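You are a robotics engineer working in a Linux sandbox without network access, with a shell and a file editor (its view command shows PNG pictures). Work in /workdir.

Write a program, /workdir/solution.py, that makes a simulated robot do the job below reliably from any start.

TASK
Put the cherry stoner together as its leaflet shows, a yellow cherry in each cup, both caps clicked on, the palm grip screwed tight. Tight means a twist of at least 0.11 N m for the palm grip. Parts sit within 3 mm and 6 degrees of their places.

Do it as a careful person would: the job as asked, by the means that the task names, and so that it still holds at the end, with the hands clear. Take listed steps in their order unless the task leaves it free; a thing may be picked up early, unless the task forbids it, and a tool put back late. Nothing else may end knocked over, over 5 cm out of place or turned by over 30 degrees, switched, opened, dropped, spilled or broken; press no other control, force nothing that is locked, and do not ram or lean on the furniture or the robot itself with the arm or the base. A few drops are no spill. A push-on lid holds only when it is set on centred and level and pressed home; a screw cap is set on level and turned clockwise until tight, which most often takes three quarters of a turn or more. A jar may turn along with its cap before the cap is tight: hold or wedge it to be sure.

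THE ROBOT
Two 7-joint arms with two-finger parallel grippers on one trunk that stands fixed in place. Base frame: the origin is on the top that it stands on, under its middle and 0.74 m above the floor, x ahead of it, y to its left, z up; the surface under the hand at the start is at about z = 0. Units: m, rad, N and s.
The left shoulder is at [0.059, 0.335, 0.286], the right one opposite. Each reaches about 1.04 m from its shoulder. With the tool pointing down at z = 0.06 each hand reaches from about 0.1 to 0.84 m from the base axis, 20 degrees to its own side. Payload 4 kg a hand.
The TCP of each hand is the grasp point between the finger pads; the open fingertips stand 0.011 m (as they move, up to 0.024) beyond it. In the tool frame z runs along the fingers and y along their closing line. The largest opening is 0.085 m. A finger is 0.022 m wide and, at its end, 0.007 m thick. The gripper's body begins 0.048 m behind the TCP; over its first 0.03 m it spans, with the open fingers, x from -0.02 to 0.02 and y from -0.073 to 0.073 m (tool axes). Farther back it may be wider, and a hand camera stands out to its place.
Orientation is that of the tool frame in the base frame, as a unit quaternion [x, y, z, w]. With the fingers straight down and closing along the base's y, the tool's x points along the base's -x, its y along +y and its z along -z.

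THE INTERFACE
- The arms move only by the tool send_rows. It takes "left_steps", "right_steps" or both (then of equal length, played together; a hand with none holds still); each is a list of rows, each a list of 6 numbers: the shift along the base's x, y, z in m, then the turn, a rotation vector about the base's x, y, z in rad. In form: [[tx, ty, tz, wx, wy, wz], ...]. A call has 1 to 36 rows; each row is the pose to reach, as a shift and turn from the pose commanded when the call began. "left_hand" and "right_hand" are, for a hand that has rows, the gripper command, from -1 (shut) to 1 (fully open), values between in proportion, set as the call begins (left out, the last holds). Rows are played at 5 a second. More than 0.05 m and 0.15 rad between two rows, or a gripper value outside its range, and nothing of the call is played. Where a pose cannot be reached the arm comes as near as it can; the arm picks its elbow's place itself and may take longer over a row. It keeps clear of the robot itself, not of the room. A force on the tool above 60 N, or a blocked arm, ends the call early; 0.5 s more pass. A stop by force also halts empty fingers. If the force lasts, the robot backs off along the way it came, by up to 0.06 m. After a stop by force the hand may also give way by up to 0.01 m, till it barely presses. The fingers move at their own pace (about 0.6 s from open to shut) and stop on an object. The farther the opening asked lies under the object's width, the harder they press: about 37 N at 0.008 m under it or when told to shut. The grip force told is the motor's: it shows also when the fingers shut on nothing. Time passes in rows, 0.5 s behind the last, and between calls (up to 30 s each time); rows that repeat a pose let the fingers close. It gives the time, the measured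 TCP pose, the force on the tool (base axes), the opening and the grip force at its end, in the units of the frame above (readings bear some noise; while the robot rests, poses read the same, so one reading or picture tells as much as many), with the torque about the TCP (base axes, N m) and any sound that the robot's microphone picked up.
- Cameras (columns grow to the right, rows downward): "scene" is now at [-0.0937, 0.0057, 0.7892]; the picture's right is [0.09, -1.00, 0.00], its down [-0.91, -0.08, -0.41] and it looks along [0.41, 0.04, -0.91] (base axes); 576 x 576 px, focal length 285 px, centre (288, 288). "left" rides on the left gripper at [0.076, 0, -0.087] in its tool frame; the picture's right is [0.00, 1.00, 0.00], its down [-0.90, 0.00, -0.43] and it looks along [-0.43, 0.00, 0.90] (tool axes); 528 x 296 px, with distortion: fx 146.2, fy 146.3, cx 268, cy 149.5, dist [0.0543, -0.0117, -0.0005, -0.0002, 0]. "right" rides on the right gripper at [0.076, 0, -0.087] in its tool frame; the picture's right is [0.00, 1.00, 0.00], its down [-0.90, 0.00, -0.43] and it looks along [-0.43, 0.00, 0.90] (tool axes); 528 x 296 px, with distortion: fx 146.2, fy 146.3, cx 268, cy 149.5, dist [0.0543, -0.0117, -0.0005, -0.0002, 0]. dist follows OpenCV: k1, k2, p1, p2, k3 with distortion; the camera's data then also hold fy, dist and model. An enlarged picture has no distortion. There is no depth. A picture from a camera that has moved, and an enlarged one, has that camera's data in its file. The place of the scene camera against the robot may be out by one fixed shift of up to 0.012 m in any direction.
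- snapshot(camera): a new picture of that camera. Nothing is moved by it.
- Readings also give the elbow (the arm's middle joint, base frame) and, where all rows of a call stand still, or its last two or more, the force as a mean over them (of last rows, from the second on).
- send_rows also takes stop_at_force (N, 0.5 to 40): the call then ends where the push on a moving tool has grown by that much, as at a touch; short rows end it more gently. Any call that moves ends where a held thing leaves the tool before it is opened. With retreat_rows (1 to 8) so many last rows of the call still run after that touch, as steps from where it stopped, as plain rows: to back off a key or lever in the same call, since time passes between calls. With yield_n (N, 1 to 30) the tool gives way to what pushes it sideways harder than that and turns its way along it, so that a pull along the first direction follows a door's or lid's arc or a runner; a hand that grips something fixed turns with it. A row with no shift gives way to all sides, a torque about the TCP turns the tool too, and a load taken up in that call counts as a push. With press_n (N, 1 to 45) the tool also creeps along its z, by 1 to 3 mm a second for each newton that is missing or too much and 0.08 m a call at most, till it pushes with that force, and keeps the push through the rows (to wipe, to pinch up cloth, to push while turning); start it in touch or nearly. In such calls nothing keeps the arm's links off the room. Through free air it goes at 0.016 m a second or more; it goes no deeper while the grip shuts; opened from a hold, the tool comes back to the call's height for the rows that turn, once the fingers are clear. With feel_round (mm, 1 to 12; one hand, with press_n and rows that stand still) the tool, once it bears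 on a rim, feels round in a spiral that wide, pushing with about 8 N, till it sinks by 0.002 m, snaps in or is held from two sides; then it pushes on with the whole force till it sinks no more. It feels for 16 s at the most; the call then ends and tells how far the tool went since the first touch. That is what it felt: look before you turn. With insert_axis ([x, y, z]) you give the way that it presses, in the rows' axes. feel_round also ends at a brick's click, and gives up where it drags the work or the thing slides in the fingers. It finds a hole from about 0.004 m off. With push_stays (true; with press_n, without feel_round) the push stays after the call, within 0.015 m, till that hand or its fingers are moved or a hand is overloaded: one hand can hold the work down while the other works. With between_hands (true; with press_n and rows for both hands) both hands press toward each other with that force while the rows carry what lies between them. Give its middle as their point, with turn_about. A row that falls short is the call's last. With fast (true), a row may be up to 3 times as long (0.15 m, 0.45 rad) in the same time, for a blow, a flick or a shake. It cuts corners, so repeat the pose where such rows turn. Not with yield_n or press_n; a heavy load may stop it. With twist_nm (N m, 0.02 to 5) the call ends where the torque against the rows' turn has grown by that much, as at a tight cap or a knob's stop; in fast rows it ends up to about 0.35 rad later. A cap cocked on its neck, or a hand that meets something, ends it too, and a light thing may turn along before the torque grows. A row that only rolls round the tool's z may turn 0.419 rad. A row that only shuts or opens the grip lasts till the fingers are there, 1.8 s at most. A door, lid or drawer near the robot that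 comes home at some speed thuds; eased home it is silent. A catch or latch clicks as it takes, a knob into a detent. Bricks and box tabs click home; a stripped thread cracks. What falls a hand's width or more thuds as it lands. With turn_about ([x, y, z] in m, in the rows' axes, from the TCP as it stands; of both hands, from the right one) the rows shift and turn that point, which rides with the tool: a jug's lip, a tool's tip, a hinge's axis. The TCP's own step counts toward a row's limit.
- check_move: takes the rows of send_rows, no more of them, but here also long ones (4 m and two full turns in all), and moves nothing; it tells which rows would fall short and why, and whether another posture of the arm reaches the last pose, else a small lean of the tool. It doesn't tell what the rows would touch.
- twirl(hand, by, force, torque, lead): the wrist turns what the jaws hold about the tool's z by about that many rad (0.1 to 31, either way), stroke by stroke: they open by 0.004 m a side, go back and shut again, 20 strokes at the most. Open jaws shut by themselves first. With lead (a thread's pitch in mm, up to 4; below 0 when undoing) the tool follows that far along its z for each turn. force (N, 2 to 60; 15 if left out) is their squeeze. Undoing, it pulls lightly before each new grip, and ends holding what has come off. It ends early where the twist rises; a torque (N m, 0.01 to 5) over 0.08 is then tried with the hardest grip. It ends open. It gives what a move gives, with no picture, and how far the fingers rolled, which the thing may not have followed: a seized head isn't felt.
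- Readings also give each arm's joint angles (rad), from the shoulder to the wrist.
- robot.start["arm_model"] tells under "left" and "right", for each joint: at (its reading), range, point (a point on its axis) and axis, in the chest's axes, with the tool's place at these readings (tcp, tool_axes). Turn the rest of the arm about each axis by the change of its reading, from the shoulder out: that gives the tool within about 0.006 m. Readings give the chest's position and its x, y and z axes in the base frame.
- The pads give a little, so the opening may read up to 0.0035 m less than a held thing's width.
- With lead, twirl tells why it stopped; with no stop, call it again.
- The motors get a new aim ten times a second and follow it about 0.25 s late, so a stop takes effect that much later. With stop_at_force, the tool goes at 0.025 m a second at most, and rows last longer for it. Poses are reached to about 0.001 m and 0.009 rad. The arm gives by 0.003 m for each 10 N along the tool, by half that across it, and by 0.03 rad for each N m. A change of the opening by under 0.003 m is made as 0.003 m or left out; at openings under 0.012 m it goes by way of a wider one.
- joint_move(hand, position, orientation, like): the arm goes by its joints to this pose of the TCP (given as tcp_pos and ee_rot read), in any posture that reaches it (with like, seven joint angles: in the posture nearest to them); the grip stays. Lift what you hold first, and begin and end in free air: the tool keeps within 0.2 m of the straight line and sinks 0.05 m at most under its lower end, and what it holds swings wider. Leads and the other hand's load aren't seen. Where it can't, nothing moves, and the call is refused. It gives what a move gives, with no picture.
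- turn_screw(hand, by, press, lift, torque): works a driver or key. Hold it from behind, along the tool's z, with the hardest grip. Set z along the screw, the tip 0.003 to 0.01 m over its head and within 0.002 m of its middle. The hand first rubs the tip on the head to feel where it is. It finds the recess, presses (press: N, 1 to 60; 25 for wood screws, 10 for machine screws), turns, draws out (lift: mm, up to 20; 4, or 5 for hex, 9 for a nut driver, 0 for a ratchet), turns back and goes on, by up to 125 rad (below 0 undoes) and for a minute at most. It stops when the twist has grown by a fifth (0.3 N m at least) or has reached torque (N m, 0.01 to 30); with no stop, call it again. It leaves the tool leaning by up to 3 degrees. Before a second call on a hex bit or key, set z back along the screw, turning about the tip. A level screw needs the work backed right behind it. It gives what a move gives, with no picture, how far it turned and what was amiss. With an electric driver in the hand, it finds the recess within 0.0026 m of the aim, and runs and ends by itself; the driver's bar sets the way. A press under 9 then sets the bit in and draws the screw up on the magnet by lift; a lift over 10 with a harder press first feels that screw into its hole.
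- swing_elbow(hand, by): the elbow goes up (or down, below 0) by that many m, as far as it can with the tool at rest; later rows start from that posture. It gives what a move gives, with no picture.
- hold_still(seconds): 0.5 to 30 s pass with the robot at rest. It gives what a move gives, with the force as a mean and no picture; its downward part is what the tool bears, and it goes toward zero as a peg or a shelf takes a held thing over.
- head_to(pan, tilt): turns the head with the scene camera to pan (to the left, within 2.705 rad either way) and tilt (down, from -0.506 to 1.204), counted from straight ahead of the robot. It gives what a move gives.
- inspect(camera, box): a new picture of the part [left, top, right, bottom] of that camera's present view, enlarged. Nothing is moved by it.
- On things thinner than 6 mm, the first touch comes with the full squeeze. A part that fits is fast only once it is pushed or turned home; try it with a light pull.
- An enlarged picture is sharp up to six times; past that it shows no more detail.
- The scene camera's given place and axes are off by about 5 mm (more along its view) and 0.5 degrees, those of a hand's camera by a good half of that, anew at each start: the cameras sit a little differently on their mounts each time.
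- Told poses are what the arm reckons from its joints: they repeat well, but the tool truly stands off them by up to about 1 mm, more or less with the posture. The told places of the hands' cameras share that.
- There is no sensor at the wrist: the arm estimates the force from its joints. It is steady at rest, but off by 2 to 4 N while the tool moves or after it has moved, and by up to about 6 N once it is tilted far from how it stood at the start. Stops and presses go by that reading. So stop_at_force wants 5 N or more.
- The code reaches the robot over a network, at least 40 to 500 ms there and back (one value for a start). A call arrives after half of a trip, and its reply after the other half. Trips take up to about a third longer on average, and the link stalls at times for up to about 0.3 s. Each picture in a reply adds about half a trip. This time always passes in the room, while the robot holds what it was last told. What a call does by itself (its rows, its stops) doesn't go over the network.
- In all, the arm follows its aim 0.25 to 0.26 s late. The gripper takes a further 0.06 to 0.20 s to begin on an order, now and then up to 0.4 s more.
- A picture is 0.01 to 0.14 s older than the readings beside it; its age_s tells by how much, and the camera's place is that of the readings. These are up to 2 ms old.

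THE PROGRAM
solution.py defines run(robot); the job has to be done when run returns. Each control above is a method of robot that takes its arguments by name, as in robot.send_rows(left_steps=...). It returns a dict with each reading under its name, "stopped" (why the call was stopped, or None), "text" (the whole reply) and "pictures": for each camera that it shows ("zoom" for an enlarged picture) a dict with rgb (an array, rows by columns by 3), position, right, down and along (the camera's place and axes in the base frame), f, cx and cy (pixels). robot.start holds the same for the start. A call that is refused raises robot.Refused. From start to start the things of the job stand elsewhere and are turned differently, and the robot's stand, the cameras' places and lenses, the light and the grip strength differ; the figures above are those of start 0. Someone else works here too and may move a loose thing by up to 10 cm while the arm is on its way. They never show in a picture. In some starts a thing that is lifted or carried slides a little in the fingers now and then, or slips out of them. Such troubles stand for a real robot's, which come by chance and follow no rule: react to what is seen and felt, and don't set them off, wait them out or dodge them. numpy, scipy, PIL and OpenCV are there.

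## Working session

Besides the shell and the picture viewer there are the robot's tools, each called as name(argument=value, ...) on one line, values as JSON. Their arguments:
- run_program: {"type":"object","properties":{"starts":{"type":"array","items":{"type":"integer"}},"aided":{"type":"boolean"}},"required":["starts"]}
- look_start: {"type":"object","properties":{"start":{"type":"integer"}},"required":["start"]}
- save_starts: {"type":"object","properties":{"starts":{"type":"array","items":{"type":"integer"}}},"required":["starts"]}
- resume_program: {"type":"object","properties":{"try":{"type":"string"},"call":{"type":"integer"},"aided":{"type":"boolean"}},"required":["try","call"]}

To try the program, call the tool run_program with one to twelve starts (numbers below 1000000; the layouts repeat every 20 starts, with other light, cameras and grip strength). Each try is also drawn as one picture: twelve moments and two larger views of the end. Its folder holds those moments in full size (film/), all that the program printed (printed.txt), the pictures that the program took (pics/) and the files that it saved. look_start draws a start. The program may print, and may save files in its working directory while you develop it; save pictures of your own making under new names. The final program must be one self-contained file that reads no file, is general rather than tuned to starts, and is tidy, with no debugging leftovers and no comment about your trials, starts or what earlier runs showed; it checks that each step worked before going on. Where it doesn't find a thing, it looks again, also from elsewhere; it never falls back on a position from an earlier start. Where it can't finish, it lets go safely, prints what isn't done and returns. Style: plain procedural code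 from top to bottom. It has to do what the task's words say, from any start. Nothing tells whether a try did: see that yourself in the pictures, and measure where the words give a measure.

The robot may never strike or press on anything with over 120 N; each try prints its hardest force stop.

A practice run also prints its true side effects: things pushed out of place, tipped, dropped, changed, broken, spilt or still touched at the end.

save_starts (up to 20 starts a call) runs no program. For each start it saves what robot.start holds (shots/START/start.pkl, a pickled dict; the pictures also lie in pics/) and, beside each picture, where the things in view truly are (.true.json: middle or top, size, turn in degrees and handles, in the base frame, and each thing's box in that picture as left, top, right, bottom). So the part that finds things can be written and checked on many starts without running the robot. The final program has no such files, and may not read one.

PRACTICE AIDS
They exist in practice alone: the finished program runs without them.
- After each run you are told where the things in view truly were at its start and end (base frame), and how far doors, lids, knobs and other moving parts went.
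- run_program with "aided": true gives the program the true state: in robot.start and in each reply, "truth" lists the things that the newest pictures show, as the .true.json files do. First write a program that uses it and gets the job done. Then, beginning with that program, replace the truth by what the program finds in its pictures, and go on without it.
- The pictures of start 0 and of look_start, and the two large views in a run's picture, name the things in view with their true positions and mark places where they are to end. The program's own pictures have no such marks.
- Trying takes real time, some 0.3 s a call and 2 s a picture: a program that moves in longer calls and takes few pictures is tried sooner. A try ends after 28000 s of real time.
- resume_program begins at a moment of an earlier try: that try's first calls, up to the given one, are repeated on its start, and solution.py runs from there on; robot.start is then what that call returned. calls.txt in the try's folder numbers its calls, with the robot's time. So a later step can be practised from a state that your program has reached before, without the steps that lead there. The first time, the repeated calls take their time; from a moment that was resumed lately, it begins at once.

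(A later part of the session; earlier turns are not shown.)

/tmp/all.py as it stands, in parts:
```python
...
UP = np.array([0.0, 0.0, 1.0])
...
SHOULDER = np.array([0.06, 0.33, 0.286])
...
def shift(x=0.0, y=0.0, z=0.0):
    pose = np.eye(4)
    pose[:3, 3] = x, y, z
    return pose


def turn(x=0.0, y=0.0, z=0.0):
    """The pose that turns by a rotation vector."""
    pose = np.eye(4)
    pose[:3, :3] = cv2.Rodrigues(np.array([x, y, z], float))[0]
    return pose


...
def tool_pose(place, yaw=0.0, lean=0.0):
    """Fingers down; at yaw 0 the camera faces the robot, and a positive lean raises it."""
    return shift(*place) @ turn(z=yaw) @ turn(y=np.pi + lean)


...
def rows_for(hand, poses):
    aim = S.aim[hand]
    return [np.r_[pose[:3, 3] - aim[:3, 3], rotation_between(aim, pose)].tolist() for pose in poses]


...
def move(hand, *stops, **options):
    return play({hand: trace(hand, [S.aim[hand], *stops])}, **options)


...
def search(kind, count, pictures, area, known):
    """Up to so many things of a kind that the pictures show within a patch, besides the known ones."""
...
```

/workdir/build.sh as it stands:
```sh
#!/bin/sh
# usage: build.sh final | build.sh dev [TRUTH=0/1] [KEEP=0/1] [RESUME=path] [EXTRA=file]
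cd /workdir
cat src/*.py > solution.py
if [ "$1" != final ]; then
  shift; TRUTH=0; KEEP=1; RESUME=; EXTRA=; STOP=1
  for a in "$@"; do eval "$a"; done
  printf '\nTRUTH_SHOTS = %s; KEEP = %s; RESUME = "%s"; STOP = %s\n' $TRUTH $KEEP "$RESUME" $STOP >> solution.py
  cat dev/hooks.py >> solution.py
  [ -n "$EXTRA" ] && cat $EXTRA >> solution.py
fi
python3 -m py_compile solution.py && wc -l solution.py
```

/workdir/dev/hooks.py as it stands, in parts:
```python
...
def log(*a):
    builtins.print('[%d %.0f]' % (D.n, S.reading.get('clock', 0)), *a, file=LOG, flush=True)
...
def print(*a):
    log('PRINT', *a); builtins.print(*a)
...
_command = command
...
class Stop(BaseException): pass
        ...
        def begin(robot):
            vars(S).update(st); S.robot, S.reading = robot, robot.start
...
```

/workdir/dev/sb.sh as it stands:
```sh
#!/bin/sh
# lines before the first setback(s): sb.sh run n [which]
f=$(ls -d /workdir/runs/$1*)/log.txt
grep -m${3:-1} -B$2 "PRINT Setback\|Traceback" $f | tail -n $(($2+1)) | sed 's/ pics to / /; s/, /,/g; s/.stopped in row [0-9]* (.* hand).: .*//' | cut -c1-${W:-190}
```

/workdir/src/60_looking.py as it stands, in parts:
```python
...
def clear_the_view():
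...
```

```bash
cd /workdir && for s in 42 43 48; do echo == $s; dev/sb.sh 017_start$s 40 | grep -v "confirm base" | tail -22; done
```

```text
== 42
[302 450]    rows right 2 stop=8.0 -> [374.1,90.9,179.4] gap 23.2 F [0.9,-1.9,0.5]  
[304 450]   sits_right True spring match 0.65 moved [0.7,1.3,0.1] turned [-0.0,0.0,-0.0] (2 #159)
[304 450] WORK bar [0.0,0.0,80.0]
[304 450]  plan bar 0.0s ('right','cost 0.26',(0,0,0),'gap',42.0,'from',[451.4,-66.8,9.2],'to',[357.3,-21.2,80.0])
[305 455]    rows right 18 hand=-0.01 -> [357.7,-21.0,211.6] gap 42.0 F [1.1,1.2,-0.9]  
[308 458]    rows right 7 hand=-0.01 -> [454.2,-67.0,129.9] gap 42.0 F [-0.3,1.2,1.7]  
[310 458]   confirm bar match 0.97 moved [-0.0,0.2,-0.0] turned [-0.0,-0.0,-0.1] (2 #163)
[311 462]    rows right 3 stop=8.0 -> [452.6,-66.5,60.6] gap 42.0 F [-0.4,0.5,-0.2]  
[313 462]   confirm bar match 0.95 moved [0.2,-0.0,0.0] turned [-0.0,0.0,-0.0] (2 #165)
[314 464]    rows right 1 hand=-1.0 -> [452.8,-66.7,60.5] gap 24.0 F [0.0,0.1,-0.8]  
[315 467]    rows right 2 stop=15 -> [454.2,-66.3,130.5] gap 24.0 F [-0.3,-0.4,-2.3]  
[316 469]    rows right 7  -> [357.2,-20.3,182.4] gap 24.0 F [0.0,-0.7,-1.5]  
[320 469]   load  bar match 0.73 moved [-0.5,-0.5,0.0] turned [0.8,0.0,0.5] (3 #168) TRUE-belief [0.9,0.3,1.1] tilt 1 dyaw -0.2
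[322 472]    rows right 2 stop=8.0 -> [357.6,-20.2,162.1] gap 24.0 F [0.3,-0.7,-2.1]  
[326 472]   load  bar match 0.81 moved [-0.2,-0.3,0.0] turned [0.1,-0.0,0.0] (3 #172) TRUE-belief [0.5,0.2,1.4] tilt 1 dyaw -0.2
[327 474]    rows right 1 stop=8.0 -> [357.4,-20.3,149.1] gap 24.0 F [-0.3,0.2,0.2]  
[331 474]   load  bar match 0.80 moved [-0.4,-0.2,0.1] turned [0.1,-0.0,-0.0] (3 #175) TRUE-belief [-0.3,0.3,1.4] tilt 1 dyaw -0.2
[332 477]    rows right 1 stop=8 -> [357.6,-20.7,131.3] gap 24.0 F [1.3,1.1,-1.5]  
[333 478]    rows right 1 hand=-0.22 -> [357.6,-19.8,131.4] gap 33.1 F [1.0,1.8,1.5]  
[334 481]    rows right 2 stop=8.0 -> [357.2,-20.7,201.7] gap 33.1 F [0.1,0.2,1.6]  
[337 481]   sits_right False bar match 0.60 moved [0.1,-0.8,-1.3] turned [1.2,0.9,-0.0] (3 #178)
[337 481] PRINT Setback: the bar is not in its seat.
== 43
[353 447]    rows right 1 stop=8.0 -> [359.5,-18.9,156.0] gap 24.1 F [-0.1,0.4,-2.1]  {'stopped': 'stopped in r..: the force on the tool changed ',
[354 449]    rows right 2 stop=8.0 -> [358.9,-18.5,160.3] gap 24.1 F [0.6,-1.0,-2.9]  
[358 449]   load SLID bar match 0.80 moved [-0.6,-0.8,0.2] turned [2.8,-0.1,0.7] (3 #187) TRUE-belief [1.7,1.2,-1.3] tilt 1 dyaw -1.8
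[359 450]    rows right 1 stop=8.0 -> [359.1,-17.6,160.6] gap 24.1 F [1.2,0.3,-0.2]  
[360 451]    rows right 1 stop=8.0 -> [358.9,-18.2,156.2] gap 24.1 F [0.3,-0.5,-2.3]  {'stopped': 'stopped in r..: the force on the tool changed ',
[361 453]    rows right 2 stop=8.0 -> [361.2,-18.0,159.9] gap 24.1 F [0.2,-1.5,-2.1]  
[365 453]   load SLID bar match 0.85 moved [-0.1,-0.0,0.4] turned [2.8,-0.1,0.2] (3 #190) TRUE-belief [1.6,1.2,-1.4] tilt 1 dyaw -2.6
[366 454]    rows right 1 stop=8.0 -> [361.9,-16.0,160.5] gap 24.1 F [0.1,-0.4,0.3]  
[367 455]    rows right 1 stop=8.0 -> [361.9,-17.5,154.2] gap 24.1 F [0.6,-0.9,-2.8]  {'stopped': 'stopped in r..: the force on the tool changed ',
[368 456]    rows right 2 stop=8.0 -> [358.1,-16.2,159.9] gap 24.1 F [1.7,-1.2,-2.6]  
[372 456]   load SLID bar match 0.89 moved [0.8,-0.1,-0.5] turned [4.5,-0.2,-0.8] (3 #193) TRUE-belief [0.9,0.9,-0.1] tilt 2 dyaw -1.2
[373 458]    rows right 1 stop=8.0 -> [356.9,-15.7,159.8] gap 24.1 F [1.6,-1.8,-2.0]  
[374 459]    rows right 1 stop=8.0 -> [357.8,-15.5,155.1] gap 24.1 F [0.2,-0.2,0.7]  {'stopped': 'stopped in r..: the force on the tool changed ',
[375 460]    rows right 2 stop=8.0 -> [358.7,-15.1,159.0] gap 24.1 F [1.5,0.2,-2.1]  
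[379 460]   load  bar match 0.90 moved [0.3,-0.1,0.1] turned [1.2,-0.0,-0.2] (3 #196) TRUE-belief [1.4,0.5,-0.5] tilt 1 dyaw -1.0
[380 462]    rows right 1 stop=8.0 -> [358.9,-15.4,155.0] gap 24.1 F [0.6,0.0,-1.7]  {'stopped': 'stopped in r..: the force on the tool changed ',
[381 463]    rows right 2 stop=8.0 -> [358.8,-16.7,159.2] gap 24.1 F [1.7,-0.6,-2.1]  
[385 463]   load SLID bar match 0.90 moved [0.2,0.0,0.2] turned [1.7,-0.1,-0.2] (3 #199) TRUE-belief [1.0,0.8,0.2] tilt 0 dyaw -0.8
[386 464]    rows right 1 stop=8.0 -> [359.0,-16.5,159.7] gap 24.1 F [1.4,-0.6,-1.7]  
[387 466]    rows right 1 stop=8.0 -> [359.4,-16.5,147.1] gap 24.1 F [2.3,0.0,1.9]  
[391 466]   load SLID bar match 0.89 moved [-0.3,-0.2,0.6] turned [4.2,-0.1,-0.3] (3 #202) TRUE-belief [0.5,0.5,-0.4] tilt 3 dyaw -1.1
[391 466] PRINT Setback: the bar does not go into its seat.
== 48
[333 507]    rows left 2 stop=15 -> [215.9,-90.7,127.2] gap 14.5 F [0.4,0.7,-0.2]  
[334 510]    rows left 10  -> [356.2,94.3,218.2] gap 14.5 F [-1.5,-0.3,0.7]  
[337 510]   load  spring match 0.56 moved [0.8,-0.5,0.9] turned [0.1,0.5,-0.0] (2 #186) TRUE-belief [1.7,-1.2,0.8] tilt 0 dyaw 64.8
[340 513]    rows left 2 stop=8.0 -> [356.3,94.9,197.6] gap 14.5 F [0.0,-0.2,1.8]  
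[343 513]   load  spring match 0.56 moved [0.3,-0.3,0.3] turned [0.1,0.5,-0.0] (2 #190) TRUE-belief [1.6,-0.8,1.4] tilt 0 dyaw 64.8
[344 515]    rows left 1 stop=8.0 -> [357.1,94.7,192.1] gap 14.5 F [0.2,-0.5,1.2]  {'stopped': 'stopped in r..: the force on the tool changed ',
[345 517]    rows left 2 stop=8.0 -> [356.2,94.4,197.5] gap 14.5 F [-0.3,0.0,0.2]  
[348 517]   load  spring match 0.59 moved [0.5,-0.4,0.5] turned [0.0,0.2,0.0] (2 #192) TRUE-belief [1.0,-1.5,1.5] tilt 3 dyaw 64.8
[349 519]    rows left 1 stop=8.0 -> [356.9,94.4,191.9] gap 14.5 F [-0.6,0.2,1.7]  {'stopped': 'stopped in r..: the force on the tool changed ',
[350 520]    rows left 2 stop=8.0 -> [357.6,94.5,197.6] gap 14.5 F [-0.6,-1.5,0.8]  
[353 520]   load  spring match 0.59 moved [-0.3,-0.2,-0.1] turned [0.1,0.8,0.0] (2 #194) TRUE-belief [1.3,-1.4,1.4] tilt 2 dyaw 64.8
[354 523]    rows left 1 stop=8.0 -> [358.3,94.7,191.5] gap 14.5 F [-0.7,-0.1,0.4]  {'stopped': 'stopped in r..: the force on the tool changed ',
[355 524]    rows left 2 stop=8.0 -> [355.3,94.6,197.9] gap 14.5 F [-0.3,0.2,0.9]  
[358 524]   load  spring match 0.65 moved [-0.2,-0.1,-0.3] turned [0.2,1.0,0.0] (2 #196) TRUE-belief [0.6,-1.5,2.1] tilt 5 dyaw 65.7
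[359 527]    rows left 1 stop=8.0 -> [355.8,94.5,191.8] gap 14.5 F [0.7,0.4,1.1]  {'stopped': 'stopped in r..: the force on the tool changed ',
[360 528]    rows left 2 stop=8.0 -> [356.3,95.5,198.3] gap 14.5 F [-0.4,0.0,1.3]  
[363 528]   load  spring match 0.61 moved [-0.0,-0.1,-0.8] turned [0.3,1.1,0.0] (2 #198) TRUE-belief [0.9,-0.6,1.7] tilt 6 dyaw 65.8
[364 530]    rows left 1 stop=8.0 -> [356.8,95.4,191.7] gap 14.5 F [-0.4,-0.2,1.6]  {'stopped': 'stopped in r..: the force on the tool changed ',
[365 532]    rows left 2 stop=8.0 -> [356.5,93.4,197.4] gap 14.5 F [-0.5,-0.2,1.3]  
[368 532]   load  spring match 0.56 moved [-0.3,0.0,-0.5] turned [0.6,2.2,-0.0] (2 #200) TRUE-belief [0.5,-1.3,2.6] tilt 7 dyaw 65.8
[369 534]    rows left 1 stop=8.0 -> [357.0,93.6,191.5] gap 14.5 F [0.0,0.1,2.0]  {'stopped': 'stopped in r..: the force on the tool changed ',
[369 534] PRINT Setback: the spring does not go into its seat.
```

```bash
cd /workdir && cat > dev/stat.py <<'EOF'
import re,sys,glob,collections,numpy as np
for f in sorted(glob.glob('/workdir/runs/'+sys.argv[1]+'*/log.txt')):
    out=[];cur=None
    for l in open(f):
        m=re.match(r'\[(\d+) (\d+)\] +(.*)',l)
        if not m: continue
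        t=m.group(3)
        if t.startswith('WORK'): cur=[t[5:t.index('[')-1][:4],m.group(1),'']; out.append(cur)
        elif cur is None: continue
        elif t.startswith('plan') and "'" in t: cur[2]+=t[t.index("'")+1].upper()
        elif 'SLID' in t: cur[2]+='~'
        elif t.startswith('PRINT'): cur[2]+='!'
        elif t.startswith('rows'):
            if 'held thing' in t: cur[2]+='X'
            elif 'stopped' in t: cur[2]+='s'
            if 'snap' in t: cur[2]+='*'
            if 'thud' in t: cur[2]+='T'
            if 'out of reach' in t: cur[2]+='o'
        elif t.startswith('twirl'): cur[2]+='w'
        elif t.startswith('joint_move'): cur[2]+='j'
    print(f.split('/')[-2],' '.join('%s%s:%s'%(a[:2],b if set(c)-set('LRw*') else '',c) for a,b,c in out))
EOF
python3 dev/stat.py 017; python3 - <<'EOF'
import re,glob,collections,numpy as np
R=collections.defaultdict(list)
for f in sorted(glob.glob('/workdir/runs/017*/log.txt')):
    first=True
    for l in open(f):
        if 'WORK' in l: first=True
        m=re.search(r'\[(\d+).*load +(SLID )?([a-z ]+) match ([\d.]+) moved (\[.*?\]) turned (\[.*?\]).*TRUE-belief (\[.*?\]) tilt (\d+)',l)
        if m and first:
            first=False; mv,tn,tr=(np.array(eval(m.group(k))) for k in (5,6,7))
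            R[m.group(3)].append(np.r_[float(m.group(4)),mv,np.linalg.norm(tn[:2]),tr,int(m.group(8))])
            if m.group(2) or np.abs(tr).max()>2.5: print(f.split('/')[-2],l[:170].strip())
np.set_printoptions(precision=2,suppress=True,linewidth=200)
for k,v in R.items():
    v=np.array(v); print(k,len(v),'minmatch',v[:,0].min(),'mean',v.mean(0)[1:],'sd',v.std(0)[1:])
EOF
```

```text
017_start40 tr:L pl:R pl:L pl:R ch:R ch:L ch:R ch:R ch227:Ro! tr315:! tr401:!
017_start41 tr:L pl:R pl:R ch:L ch:R ch:R ch:R ch:R ch:R sp261:Rs sp:L sp:L sp:L sp:L sp:L sp:L sp:L sp:L sp:L sp:L sp:L sp:L sp:L sp:L sp:L sp:L sp:L sp:L sp:L sp:L sp:L sp:L sp:L sp:L sp:L sp:L sp:L sp:L sp:L sp670:L!
017_start42 tr48:Loj pl:R ch:L ch:L ch:L ch:R ch:L ch:R sp:L sp:R ba304:R! tr423:! tr509:!
017_start43 tr48:L~ss~ pl:R pl:R ch:L ch:R ch:R ch:R ch:R ch:R sp:R sp:R ba329:R~~s~s~s~ss~~! tr479:! tr565:!
017_start45 tr:L pl78:Roj pl:R ch:R ch:L ch174:L~ ch:R ch:L ch:R sp262:Ls sp293:Lo! tr381:! tr467:!
017_start48 tr:L pl:L pl:R ch:L ch:R ch:R ch:R ch:R ch:L sp:R sp326:Lssssss!T tr457:! tr543:!
017_start50 tr:L pl:R pl:R ch:L ch:L ch:R ch:R ch:L ch:L sp:R sp290:L~ ba:L ca:R* ca:R* pa396:L!oo tr483:! tr570:!
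017_start51 tr:L pl:L pl:L ch:L ch:R ch:R ch:R ch:R ch:R sp:L sp:L ba:R ca:L* ca:L* pa389:Lswww
017_start43 [65 80]   load SLID tray match 0.87 moved [-0.4, -1.0, -3.1] turned [-0.6, 0.0, -0.1] (3 pics to #49) TRUE-belief [0.7, 0.8, -2.4] tilt 0 dyaw 0.3
017_start43 [345 443]   load SLID bar match 0.70 moved [-0.3, -0.0, 1.1] turned [0.9, 0.0, 0.5] (3 pics to #180) TRUE-belief [1.0, 0.4, -0.1] tilt 0 dyaw -0.5
017_start45 [163 316]   load  cherry match 0.36 moved [-0.4, 2.9, -0.4] turned [0.0, -0.0, -0.0] (2 pics to #92) TRUE-belief [0.1, -1.3, 3.4] tilt 1 dyaw -84.8
017_start45 [184 350]   load SLID cherry match 0.39 moved [-0.9, 2.7, -1.3] turned [0.0, 0.0, 0.0] (2 pics to #102) TRUE-belief [-0.1, -2.8, 1.2] tilt 2 dyaw -74.0
017_start50 [301 491]   load SLID spring match 0.59 moved [1.4, -0.0, -2.3] turned [0.7, 2.4, 0.0] (2 pics to #154) TRUE-belief [-0.7, -0.2, 2.8] tilt 0 dyaw -31.4
tray 8 minmatch 0.77 mean [ 0.44  0.16  0.39  0.27  0.41  0.34 -0.41  0.  ] sd [0.47 0.76 1.4  0.21 0.41 0.76 0.78 0.  ]
plate 8 minmatch 0.74 mean [-0.28  0.15 -0.05  0.19  0.05 -0.27  0.07  0.12] sd [0.41 0.43 0.66 0.19 0.6  0.7  0.33 0.33]
cherry 46 minmatch 0.27 mean [ 0.05 -0.52 -0.4   0.    0.27 -0.38  0.32 10.28] sd [ 0.52  1.29  1.18  0.    0.49  0.97  0.73 24.64]
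spring 12 minmatch 0.56 mean [ 0.5  -0.07 -0.16  0.87  0.35  0.03  0.43  0.17] sd [0.8  0.23 0.75 0.71 0.84 0.49 0.79 0.37]
bar 4 minmatch 0.7 mean [-0.15 -0.07  0.17  0.48  0.62  0.    0.38  0.5 ] sd [0.34 0.26 1.13 0.38 0.65 0.43 0.59 0.5 ]
cap 4 minmatch 0.59 mean [-0.55  0.   -1.65  1.34 -0.12 -0.3  -0.02  0.25] sd [0.68 0.07 0.57 0.54 0.41 0.48 0.4  0.43]
palm grip 1 minmatch 0.72 mean [0.6 0.3 0.7 0.7 1.6 0.2 0.1 1. ] sd [0. 0. 0. 0. 0. 0. 0. 0.]
```

```bash
cd /workdir && F='s/ pics to / /; s/, /,/g; s/.stopped in row [0-9]* (.* hand).: .*//; s/stopped in r..: the force on the tool changed/F/'; sed -n '/WORK tray/,/WORK plate/p' runs/017_start43/log.txt | head -32 | tail -24 | sed "$F" | cut -c1-170; sed -n '/WORK bar/,$p' runs/017_start43/log.txt | head -22 | tail -19 | sed "$F" | cut -c1-170; grep -A22 "WORK spring \[115" runs/017_start41/log.txt | head -19 | sed "$F" | cut -c1-170
```

```text
[58 71]   confirm tray match 0.93 moved [0.1,-0.1,-0.0] turned [-0.0,-0.0,-0.0] (2 #46)
[59 73]    rows left 1 hand=-1.0 -> [477.2,283.9,27.3] gap 48.1 F [0.2,1.4,2.3]  
[60 76]    rows left 2 stop=15 -> [477.1,283.4,96.4] gap 48.1 F [0.9,1.1,-0.7]  
[61 80]    rows left 13  -> [356.7,-20.8,186.2] gap 48.1 F [1.0,1.6,0.9]  
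[65 80]   load SLID tray match 0.87 moved [-0.4,-1.0,-3.1] turned [-0.6,0.0,-0.1] (3 #49) TRUE-belief [0.7,0.8,-2.4] tilt 0 dyaw 0.3
[66 80]   confirm base match 0.77 moved [-1.2,-0.8,-0.0] turned [-0.0,-0.0,-0.0] (1 #50)
[67 86]    rows left 4 stop=8.0 -> [357.6,-19.6,57.6] gap 48.1 F [0.5,0.3,2.1]  
[71 86]   load  tray match 0.84 moved [-0.4,0.0,-1.8] turned [0.1,0.0,0.1] (3 #53) TRUE-belief [-0.2,1.5,-2.8] tilt 0 dyaw -0.3
[72 88]    rows left 1 stop=8 -> [358.3,-19.7,49.7] gap 48.1 F [0.2,1.5,8.8]  
[73 89]    rows left 2 stop=8.0 -> [358.1,-19.6,55.0] gap 48.1 F [0.0,0.4,1.0]  
[77 89]   load  tray match 0.81 moved [-0.8,-0.1,-2.0] turned [-0.1,-0.0,0.0] (3 #56) TRUE-belief [0.3,1.3,-3.2] tilt 0 dyaw -0.3
[78 91]    rows left 1 stop=8 -> [357.9,-20.4,49.9] gap 48.1 F [0.7,0.8,2.4]  {'stopped': 'F ',
[79 93]    rows left 2 stop=8.0 -> [358.9,-19.5,57.7] gap 48.1 F [0.6,1.3,1.3]  
[83 93]   load  tray match 0.84 moved [-0.7,0.2,-1.9] turned [-0.4,-0.0,0.0] (3 #59) TRUE-belief [-0.5,1.1,-2.9] tilt 1 dyaw -0.0
[84 94]    rows left 1 stop=8 -> [359.2,-19.2,49.8] gap 48.1 F [0.4,1.3,1.6]  {'stopped': 'F ',
[85 96]    rows left 2 stop=8.0 -> [356.5,-19.4,57.7] gap 48.1 F [-0.6,1.6,1.6]  
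[89 96]   load SLID tray match 0.83 moved [-0.5,0.1,-2.0] turned [-0.6,-0.0,0.1] (3 #62) TRUE-belief [0.4,1.1,-0.9] tilt 0 dyaw -0.0
[90 97]    rows left 1 stop=8.0 -> [356.9,-19.8,60.0] gap 48.1 F [-0.7,1.8,0.2]  
[91 98]    rows left 1 stop=8 -> [357.3,-20.2,49.8] gap 48.1 F [-0.5,2.8,4.2]  
[92 99]    rows left 1 hand=0.34 -> [357.3,-20.1,48.4] gap 57.0 F [-0.5,2.1,1.7]  
[93 103]    rows left 2 stop=8.0 -> [357.5,-21.7,118.8] gap 57.0 F [2.3,0.8,0.0]  
[96 103]   sits_right True tray match 0.74 moved [-0.8,-0.9,1.9] turned [-0.4,-0.0,-0.0] (3 #65)
[96 103] WORK plate [0.0,0.0,44.0]
[479 522] WORK tray [0.0,0.0,17.0]
[332 430]   confirm base match 0.97 moved [0.5,0.2,0.0] turned [-0.0,0.0,-0.0] (2 #173)
[333 432]    rows right 8 hand=-0.01 -> [506.9,-50.4,130.5] gap 42.2 F [-0.6,0.9,1.0]  
[335 432]   confirm bar match 0.95 moved [0.8,-0.1,0.0] turned [-0.0,0.0,0.1] (2 #175)
[336 436]    rows right 3 stop=8.0 -> [507.5,-50.2,60.6] gap 42.2 F [0.1,-0.7,1.6]  
[338 436]   confirm bar match 0.95 moved [0.1,-0.7,0.0] turned [-0.0,0.0,-0.1] (2 #177)
[339 437]    rows right 1 hand=-1.0 -> [507.2,-50.2,60.6] gap 24.1 F [-0.7,-0.4,2.0]  
[340 441]    rows right 2 stop=15 -> [507.7,-50.1,131.2] gap 24.1 F [-0.3,-0.8,-3.9]  
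[341 443]    rows right 8  -> [357.3,-20.5,182.6] gap 24.1 F [1.0,-0.4,-3.3]  
[345 443]   load SLID bar match 0.70 moved [-0.3,-0.0,1.1] turned [0.9,0.0,0.5] (3 #180) TRUE-belief [1.0,0.4,-0.1] tilt 0 dyaw -0.5
[346 443]   confirm base match 0.92 moved [-2.9,0.2,-0.0] turned [0.0,-0.0,-0.1] (1 #181)
[347 445]    rows right 2 stop=8.0 -> [358.0,-20.2,160.9] gap 24.1 F [1.1,-0.6,-1.2]  
[351 445]   load SLID bar match 0.67 moved [-0.8,-0.6,1.2] turned [1.1,-0.0,0.9] (3 #184) TRUE-belief [1.0,0.9,-1.7] tilt 1 dyaw -2.0
[352 446]    rows right 1 stop=8.0 -> [359.3,-18.7,160.3] gap 24.1 F [-0.1,0.6,-1.2]  
[353 447]    rows right 1 stop=8.0 -> [359.5,-18.9,156.0] gap 24.1 F [-0.1,0.4,-2.1]  {'stopped': 'F ',
[354 449]    rows right 2 stop=8.0 -> [358.9,-18.5,160.3] gap 24.1 F [0.6,-1.0,-2.9]  
[358 449]   load SLID bar match 0.80 moved [-0.6,-0.8,0.2] turned [2.8,-0.1,0.7] (3 #187) TRUE-belief [1.7,1.2,-1.3] tilt 1 dyaw -1.8
[359 450]    rows right 1 stop=8.0 -> [359.1,-17.6,160.6] gap 24.1 F [1.2,0.3,-0.2]  
[360 451]    rows right 1 stop=8.0 -> [358.9,-18.2,156.2] gap 24.1 F [0.3,-0.5,-2.3]  {'stopped': 'F ',
[361 453]    rows right 2 stop=8.0 -> [361.2,-18.0,159.9] gap 24.1 F [0.2,-1.5,-2.1]  
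[292 375] WORK spring [115.0,0.0,54.0]
[292 375]  plan spring 0.1s None
[292 375]  plan spring 0.0s ('left','cost 0.72',(15,0,0),'gap',32.0,'from',[155.0,-125.2,7.0],'to',[207.2,-56.9,7.0])
[293 380]    rows right 18 hand=1.0 -> [444.6,-600.7,329.4] gap 85.2 F [-0.4,1.3,1.3] sw -0.17 
[294 387]    rows left 31 hand=-0.25 -> [163.1,-83.2,99.4] gap 31.9 F [1.5,1.5,1.5]  
[295 388]    rows left 1 stop=8.0 -> [163.1,-83.0,95.9] gap 31.9 F [1.0,1.2,1.4]  
[296 388]   confirm spring match 0.44 moved [2.5,-0.7,-0.0] turned [0.0,0.0,0.9] (1 #153)
[297 392]    rows left 3 stop=8.0 -> [165.2,-83.1,25.8] gap 31.9 F [0.6,0.8,1.4]  
[298 392]   confirm spring match 0.55 moved [1.3,2.4,-0.0] turned [-0.0,-0.0,-0.9] (1 #154)
[299 393]    rows left 1 hand=-1.0 -> [165.2,-83.1,26.0] gap 13.9 F [0.7,0.8,1.3]  
[300 396]    rows left 2 stop=15 -> [165.7,-83.4,95.7] gap 13.9 F [1.0,0.9,-0.4]  
[301 398]    rows left 8  -> [195.9,-14.7,100.0] gap 13.9 F [0.8,-0.9,1.0]  
[302 399]    rows left 1 stop=8.0 -> [196.0,-15.0,95.6] gap 13.9 F [0.7,-1.0,1.3]  
[303 402]    rows left 2 stop=8.0 -> [195.9,-14.8,25.9] gap 13.9 F [0.5,0.4,1.3]  
[304 403]    rows left 1 hand=-0.46 -> [195.9,-14.8,25.8] gap 22.8 F [0.5,0.5,1.5]  
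[305 407]    rows left 2 stop=8.0 -> [195.6,-14.6,96.1] gap 22.8 F [-0.2,0.1,0.1]  
[306 407]   confirm spring match 0.41 moved [-0.9,1.2,-0.0] turned [0.0,0.0,0.2] (1 #155)
[306 407] WORK spring [115.0,0.0,54.0]
[306 407]  plan spring 0.2s None
```

```bash
cd /workdir && ls runs/017_start43 | grep -E "fit03[45]|fit006" | tr '\n' ' '; ls runs/017_start42 | grep -E "fit033"; python3 dev/fv.py 017_start43 344 350 64; cp /tmp/a.png /tmp/b.png; python3 dev/fv.py 017_start42 337; python3 -c "
from PIL import Image
a=Image.open('/tmp/b.png');b=Image.open('/tmp/a.png');M=Image.new('RGB',(a.width,a.height+b.height));M.paste(a,(0,0));M.paste(b,(0,a.height));M.save('/tmp/a.png')"
```

```text
fit0064.pkl fit0066.pkl fit0344.pkl fit0346.pkl fit0350.pkl fit0357.pkl fit0330.pkl
fit0337.pkl
```

View /tmp/a.png

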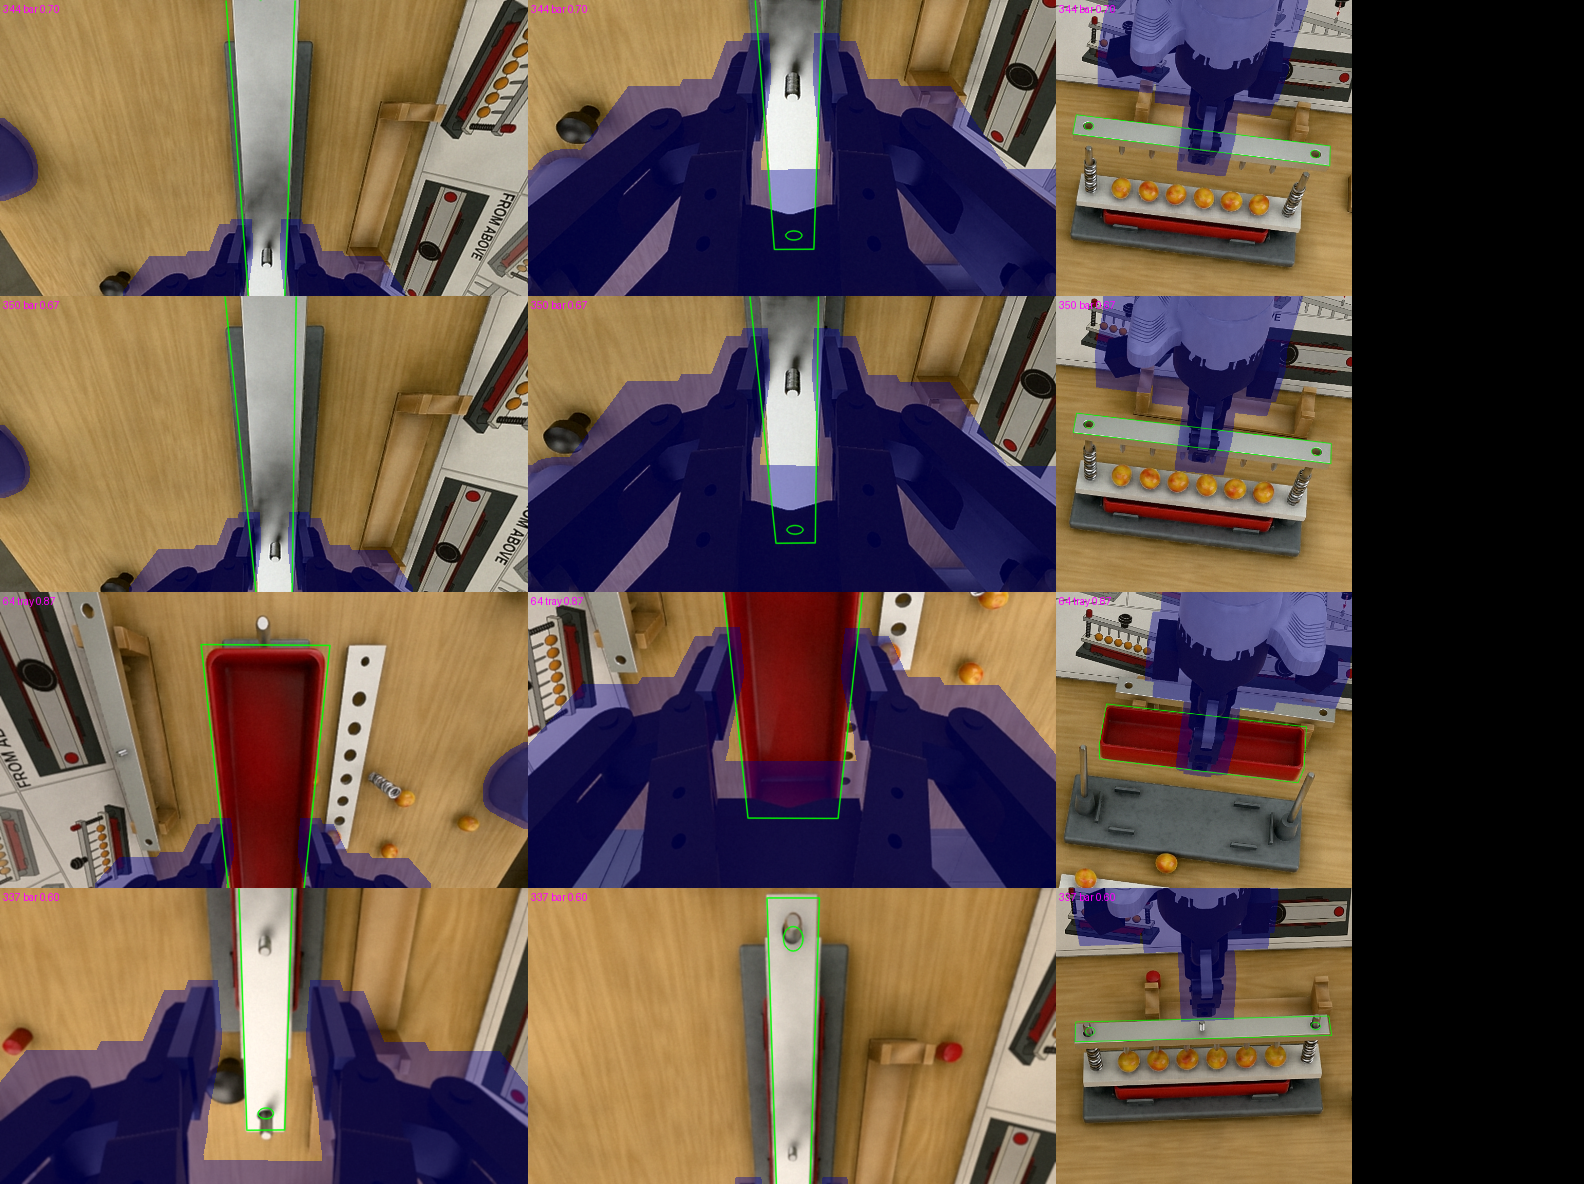

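```bash
cd /workdir && grep -h -B1 -A1 "out of reach" runs/017_start4[25]/log.txt runs/017_start50/log.txt | sed 's/, /,/g' | cut -c1-260 | head -22; cat > dev/x2.py <<'EOF'
def experiment(robot):
    begin(robot); clear_the_view(); out = []
    def probe(h, start, way, n=30, stepm=0.005):
        poses = [start] + [shift(*way * stepm * k) @ start for k in range(1, n + 1)]
        r = _command('check_move', **{h + '_steps': rows_for(h, poses)})
        return r['text']
    h = 'right'
    move(h, tool_pose([0.3, 0.1, 0.25], -1.5))
    for z in (0.03, 0.1, 0.2):
        for ang in (-70, -30):
            for yaw in (0, 90, 180):
                for lean in (0, 20):
                    d = np.array([np.cos(np.radians(ang)), np.sin(np.radians(ang)), 0])
                    place = np.r_[SHOULDER[:2], z] + 0.2 * d
                    P = tool_pose(place, np.radians(ang - yaw))
                    P = shift(*place) @ turn(*np.cross(UP, d) * np.radians(lean)) @ shift(*-place) @ P
                    t = probe(h, P, -d)
                    out.append(('shoulder', z, ang, yaw, lean, P, t))
    for z in (0.03, 0.12, 0.2):
        for ang in (0, 50, -50):
            for yaw in (0, 90, 180):
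                for lean in (0, 20):
                    d = np.array([np.cos(np.radians(ang)), np.sin(np.radians(ang)), 0])
                    place = np.r_[0, 0, z] + 0.2 * d
                    P = tool_pose(place, np.radians(ang - yaw))
                    P = shift(*place) @ turn(*np.cross(UP, d) * np.radians(lean)) @ shift(*-place) @ P
                    out.append(('trunk', z, ang, yaw, lean, P, probe(h, P, -d)))
    pickle.dump(out, open('probe.pkl', 'wb')); log(out[0][-1]); log(out[40][-1])
EOF
./build.sh dev EXTRA=dev/x2.py
```

```text
[48 34]  plan tray 0.0s ('left','cost 0.37',(0,0,0),'gap',66.0,'from',[462.1,220.0,0.0],'to',[357.3,-21.2,17.0])
[49 66]    rows left 22 hand=0.55 -> [382.1,31.1,201.9] gap 66.5 F [0.1,0.6,-0.6] sw 1.08 {'left hand out of reach,approached as fa': 'row 20 (row 20: joint 1 at its end (1 is at the shoulder); short by 0.028 m and '}
[50 73]     joint_move {'hand': 'left','position': [0.357278203303116,-0.021240616591057023,0.1866627555555556],'orientation': [-0.7070482762121734,0.7071652813207066,4.329422041529459e-17,4.330138491187704e-17],'like': [0.44546836666640943,0.5441578895412327,
--
[79 147]    rows left 22 hand=1.0 -> [444.7,600.7,329.9] gap 85.3 F [-1.8,-0.8,-0.1]  
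[80 153]    rows right 20 hand=-0.01 -> [264.2,-69.1,147.5] gap 42.4 F [0.7,-1.5,0.7] sw 0.93 {'right hand out of reach,approached as f': 'row 19 (row 19: joint 1 at its end (1 is at the shoulder); short by 0.007 m and '}
[81 162]     joint_move {'hand': 'right','position': [0.25881124690726903,-0.06554220491961213,0.14500000000000002],'orientation': [0.9914448613739962,-0.13052619221864062,9.472715321481446e-13,-3.915470981167326e-13],'like': [0.24981852014826422,0.40672857992
--
[294 567]    rows left 12 hand=-0.25 -> [163.8,-275.0,279.5] gap 32.4 F [-0.8,-0.1,-0.7] sw -0.29 
[295 570]    rows left 4 stop=8.0 -> [164.4,-274.9,239.0] gap 32.4 F [-1.3,1.1,1.6] sw -0.29 {'left hand out of reach,approached as fa': 'row 2 (row 2: the arm would meet the other arm; short by 0.036 m and 0.0 rad)'}
[295 570] PRINT Setback: the hand did not get through.
--
[396 611] PRINT Setback: there is no clear way for the hand.
[397 613]    rows left 4 hand=1.0 -> [444.9,599.9,330.0] gap 85.2 F [-2.9,0.5,0.9] sw -0.33 {'right hand out of reach,approached as f': 'row 1 (row 1: joint 4 at its end (1 is at the shoulder); short by 0.02 m and 0.0'}
[397 613]    rows right 4 hand=1.0 -> [357.7,294.3,224.9] gap 85.2 F [-0.3,-1.1,-2.5]  {'right hand out of reach,approached as f': 'row 1 (row 1: joint 4 at its end (1 is at the shoulder); short by 0.02 m and 0.0'}
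[398 619]    rows left 25 hand=1.0 -> [445.8,600.0,330.4] gap 85.2 F [-4.8,-0.4,-0.7] sw -0.33 
1524 solution.py
```

run_program(starts=[40], aided=true)

```text
start 40: the program ran to its end; ended at 24 s after 94 calls; force stops 0; side effects: none; picture: runs/018_start40/film.png
truly, at the start (base frame, m): stone tray middle [0.463, 0.284, 0.012], turned -103.0 degrees; cup plate middle [0.253, -0.02, 0.005], turned -90.0 degrees; yellow cherry middle [0.288, -0.007, 0.012], turned -93.0 degrees; yellow cherry middle [0.383, 0.297, 0.012], turned -138.0 degrees; yellow cherry middle [0.27, -0.06, 0.022], turned 40.0 degrees; yellow cherry middle [0.123, 0.23, 0.012], turned 119.0 degrees; yellow cherry middle [0.271, -0.134, 0.022], turned 75.0 degrees; yellow cherry middle [0.17, 0.094, 0.012], turned -156.0 degrees; return spring middle [0.283, -0.334, 0.028], turned -68.0 degrees; return spring middle [0.271, -0.173, 0.028], turned -133.0 degrees; punch bar middle [0.486, -0.016, 0.037], turned 84.0 degrees; post cap middle [0.142, -0.027, 0.01], turned -132.0 degrees; post cap middle [0.48, -0.299, 0.01], turned 25.0 degrees; palm grip middle [0.149, -0.148, 0.017], turned 62.0 degrees; spring holder middle [0.428, -0.27, 0.016], turned -90.0 degrees; orange basil pot middle [0.388, -0.445, 0.046], turned -90.0 degrees
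truly, at the end (base frame, m): stone tray middle [0.463, 0.284, 0.012], turned -103.0 degrees; cup plate middle [0.253, -0.02, 0.005], turned -90.0 degrees; yellow cherry middle [0.288, -0.007, 0.012], turned -93.0 degrees; yellow cherry middle [0.383, 0.297, 0.012], turned -138.0 degrees; yellow cherry middle [0.27, -0.06, 0.022], turned 40.0 degrees; yellow cherry middle [0.123, 0.23, 0.012], turned 119.0 degrees; yellow cherry middle [0.271, -0.134, 0.022], turned 75.0 degrees; yellow cherry middle [0.17, 0.094, 0.012], turned -156.0 degrees; return spring middle [0.283, -0.334, 0.028], turned -68.0 degrees; return spring middle [0.271, -0.173, 0.028], turned -133.0 degrees; punch bar middle [0.486, -0.016, 0.037], turned 84.0 degrees; post cap middle [0.142, -0.027, 0.01], turned -132.0 degrees; post cap middle [0.48, -0.299, 0.01], turned 25.0 degrees; palm grip middle [0.149, -0.148, 0.017], turned 62.0 degrees; stoner base middle [0.358, -0.02, 0.068], turned -90.0 degrees; cherry holder middle [0.318, 0.24, 0.007], turned -90.0 degrees
```

```bash
cd /workdir; tail -12 $(ls -d runs/* | tail -1)/log.txt | cut -c1-700 | grep -v FINAL
```

```text
[1 1]    rows left 3 hand=1.0 -> [426.9, 170.7, 319.7] gap 85.1 F [0.4, -1.7, 0.0]  
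[1 1]    rows right 3 hand=1.0 -> [474.7, -263.6, 319.8] gap 85.1 F [0.3, -0.9, 0.8]  
[2 5]    rows left 16 hand=1.0 -> [444.8, 600.0, 329.3] gap 85.1 F [1.7, 0.0, -1.1]  
[2 5]    rows right 16 hand=1.0 -> [444.8, -600.5, 329.4] gap 85.1 F [-0.5, 0.0, 2.2]  
[3 10]    rows right 21  -> [300.1, 100.8, 249.5] gap 85.1 F [-0.5, 1.4, 1.6]  
[3 10] right hand would fall short: row 12, 13, 14, 15, 16, 17, 18, 19, 20, 21, 22, 23, 24, 25, 26, 27, 28, 29, 30, 31 (row 12: the arm would meet the robot's body; short by 0.005 m and 0.0 rad; no clear posture reaches the last pose from here)
[3 10] right hand would fall short: row 28, 29, 30, 31 (row 28: the arm would meet the robot's body; short by 0.004 m and 0.0 rad; no clear posture reaches the last pose from here; it does with the tool turned by [-0.192, 0.192, 0.0] rad about the base axes)
[3 10] END cpu 1 pics 0
```

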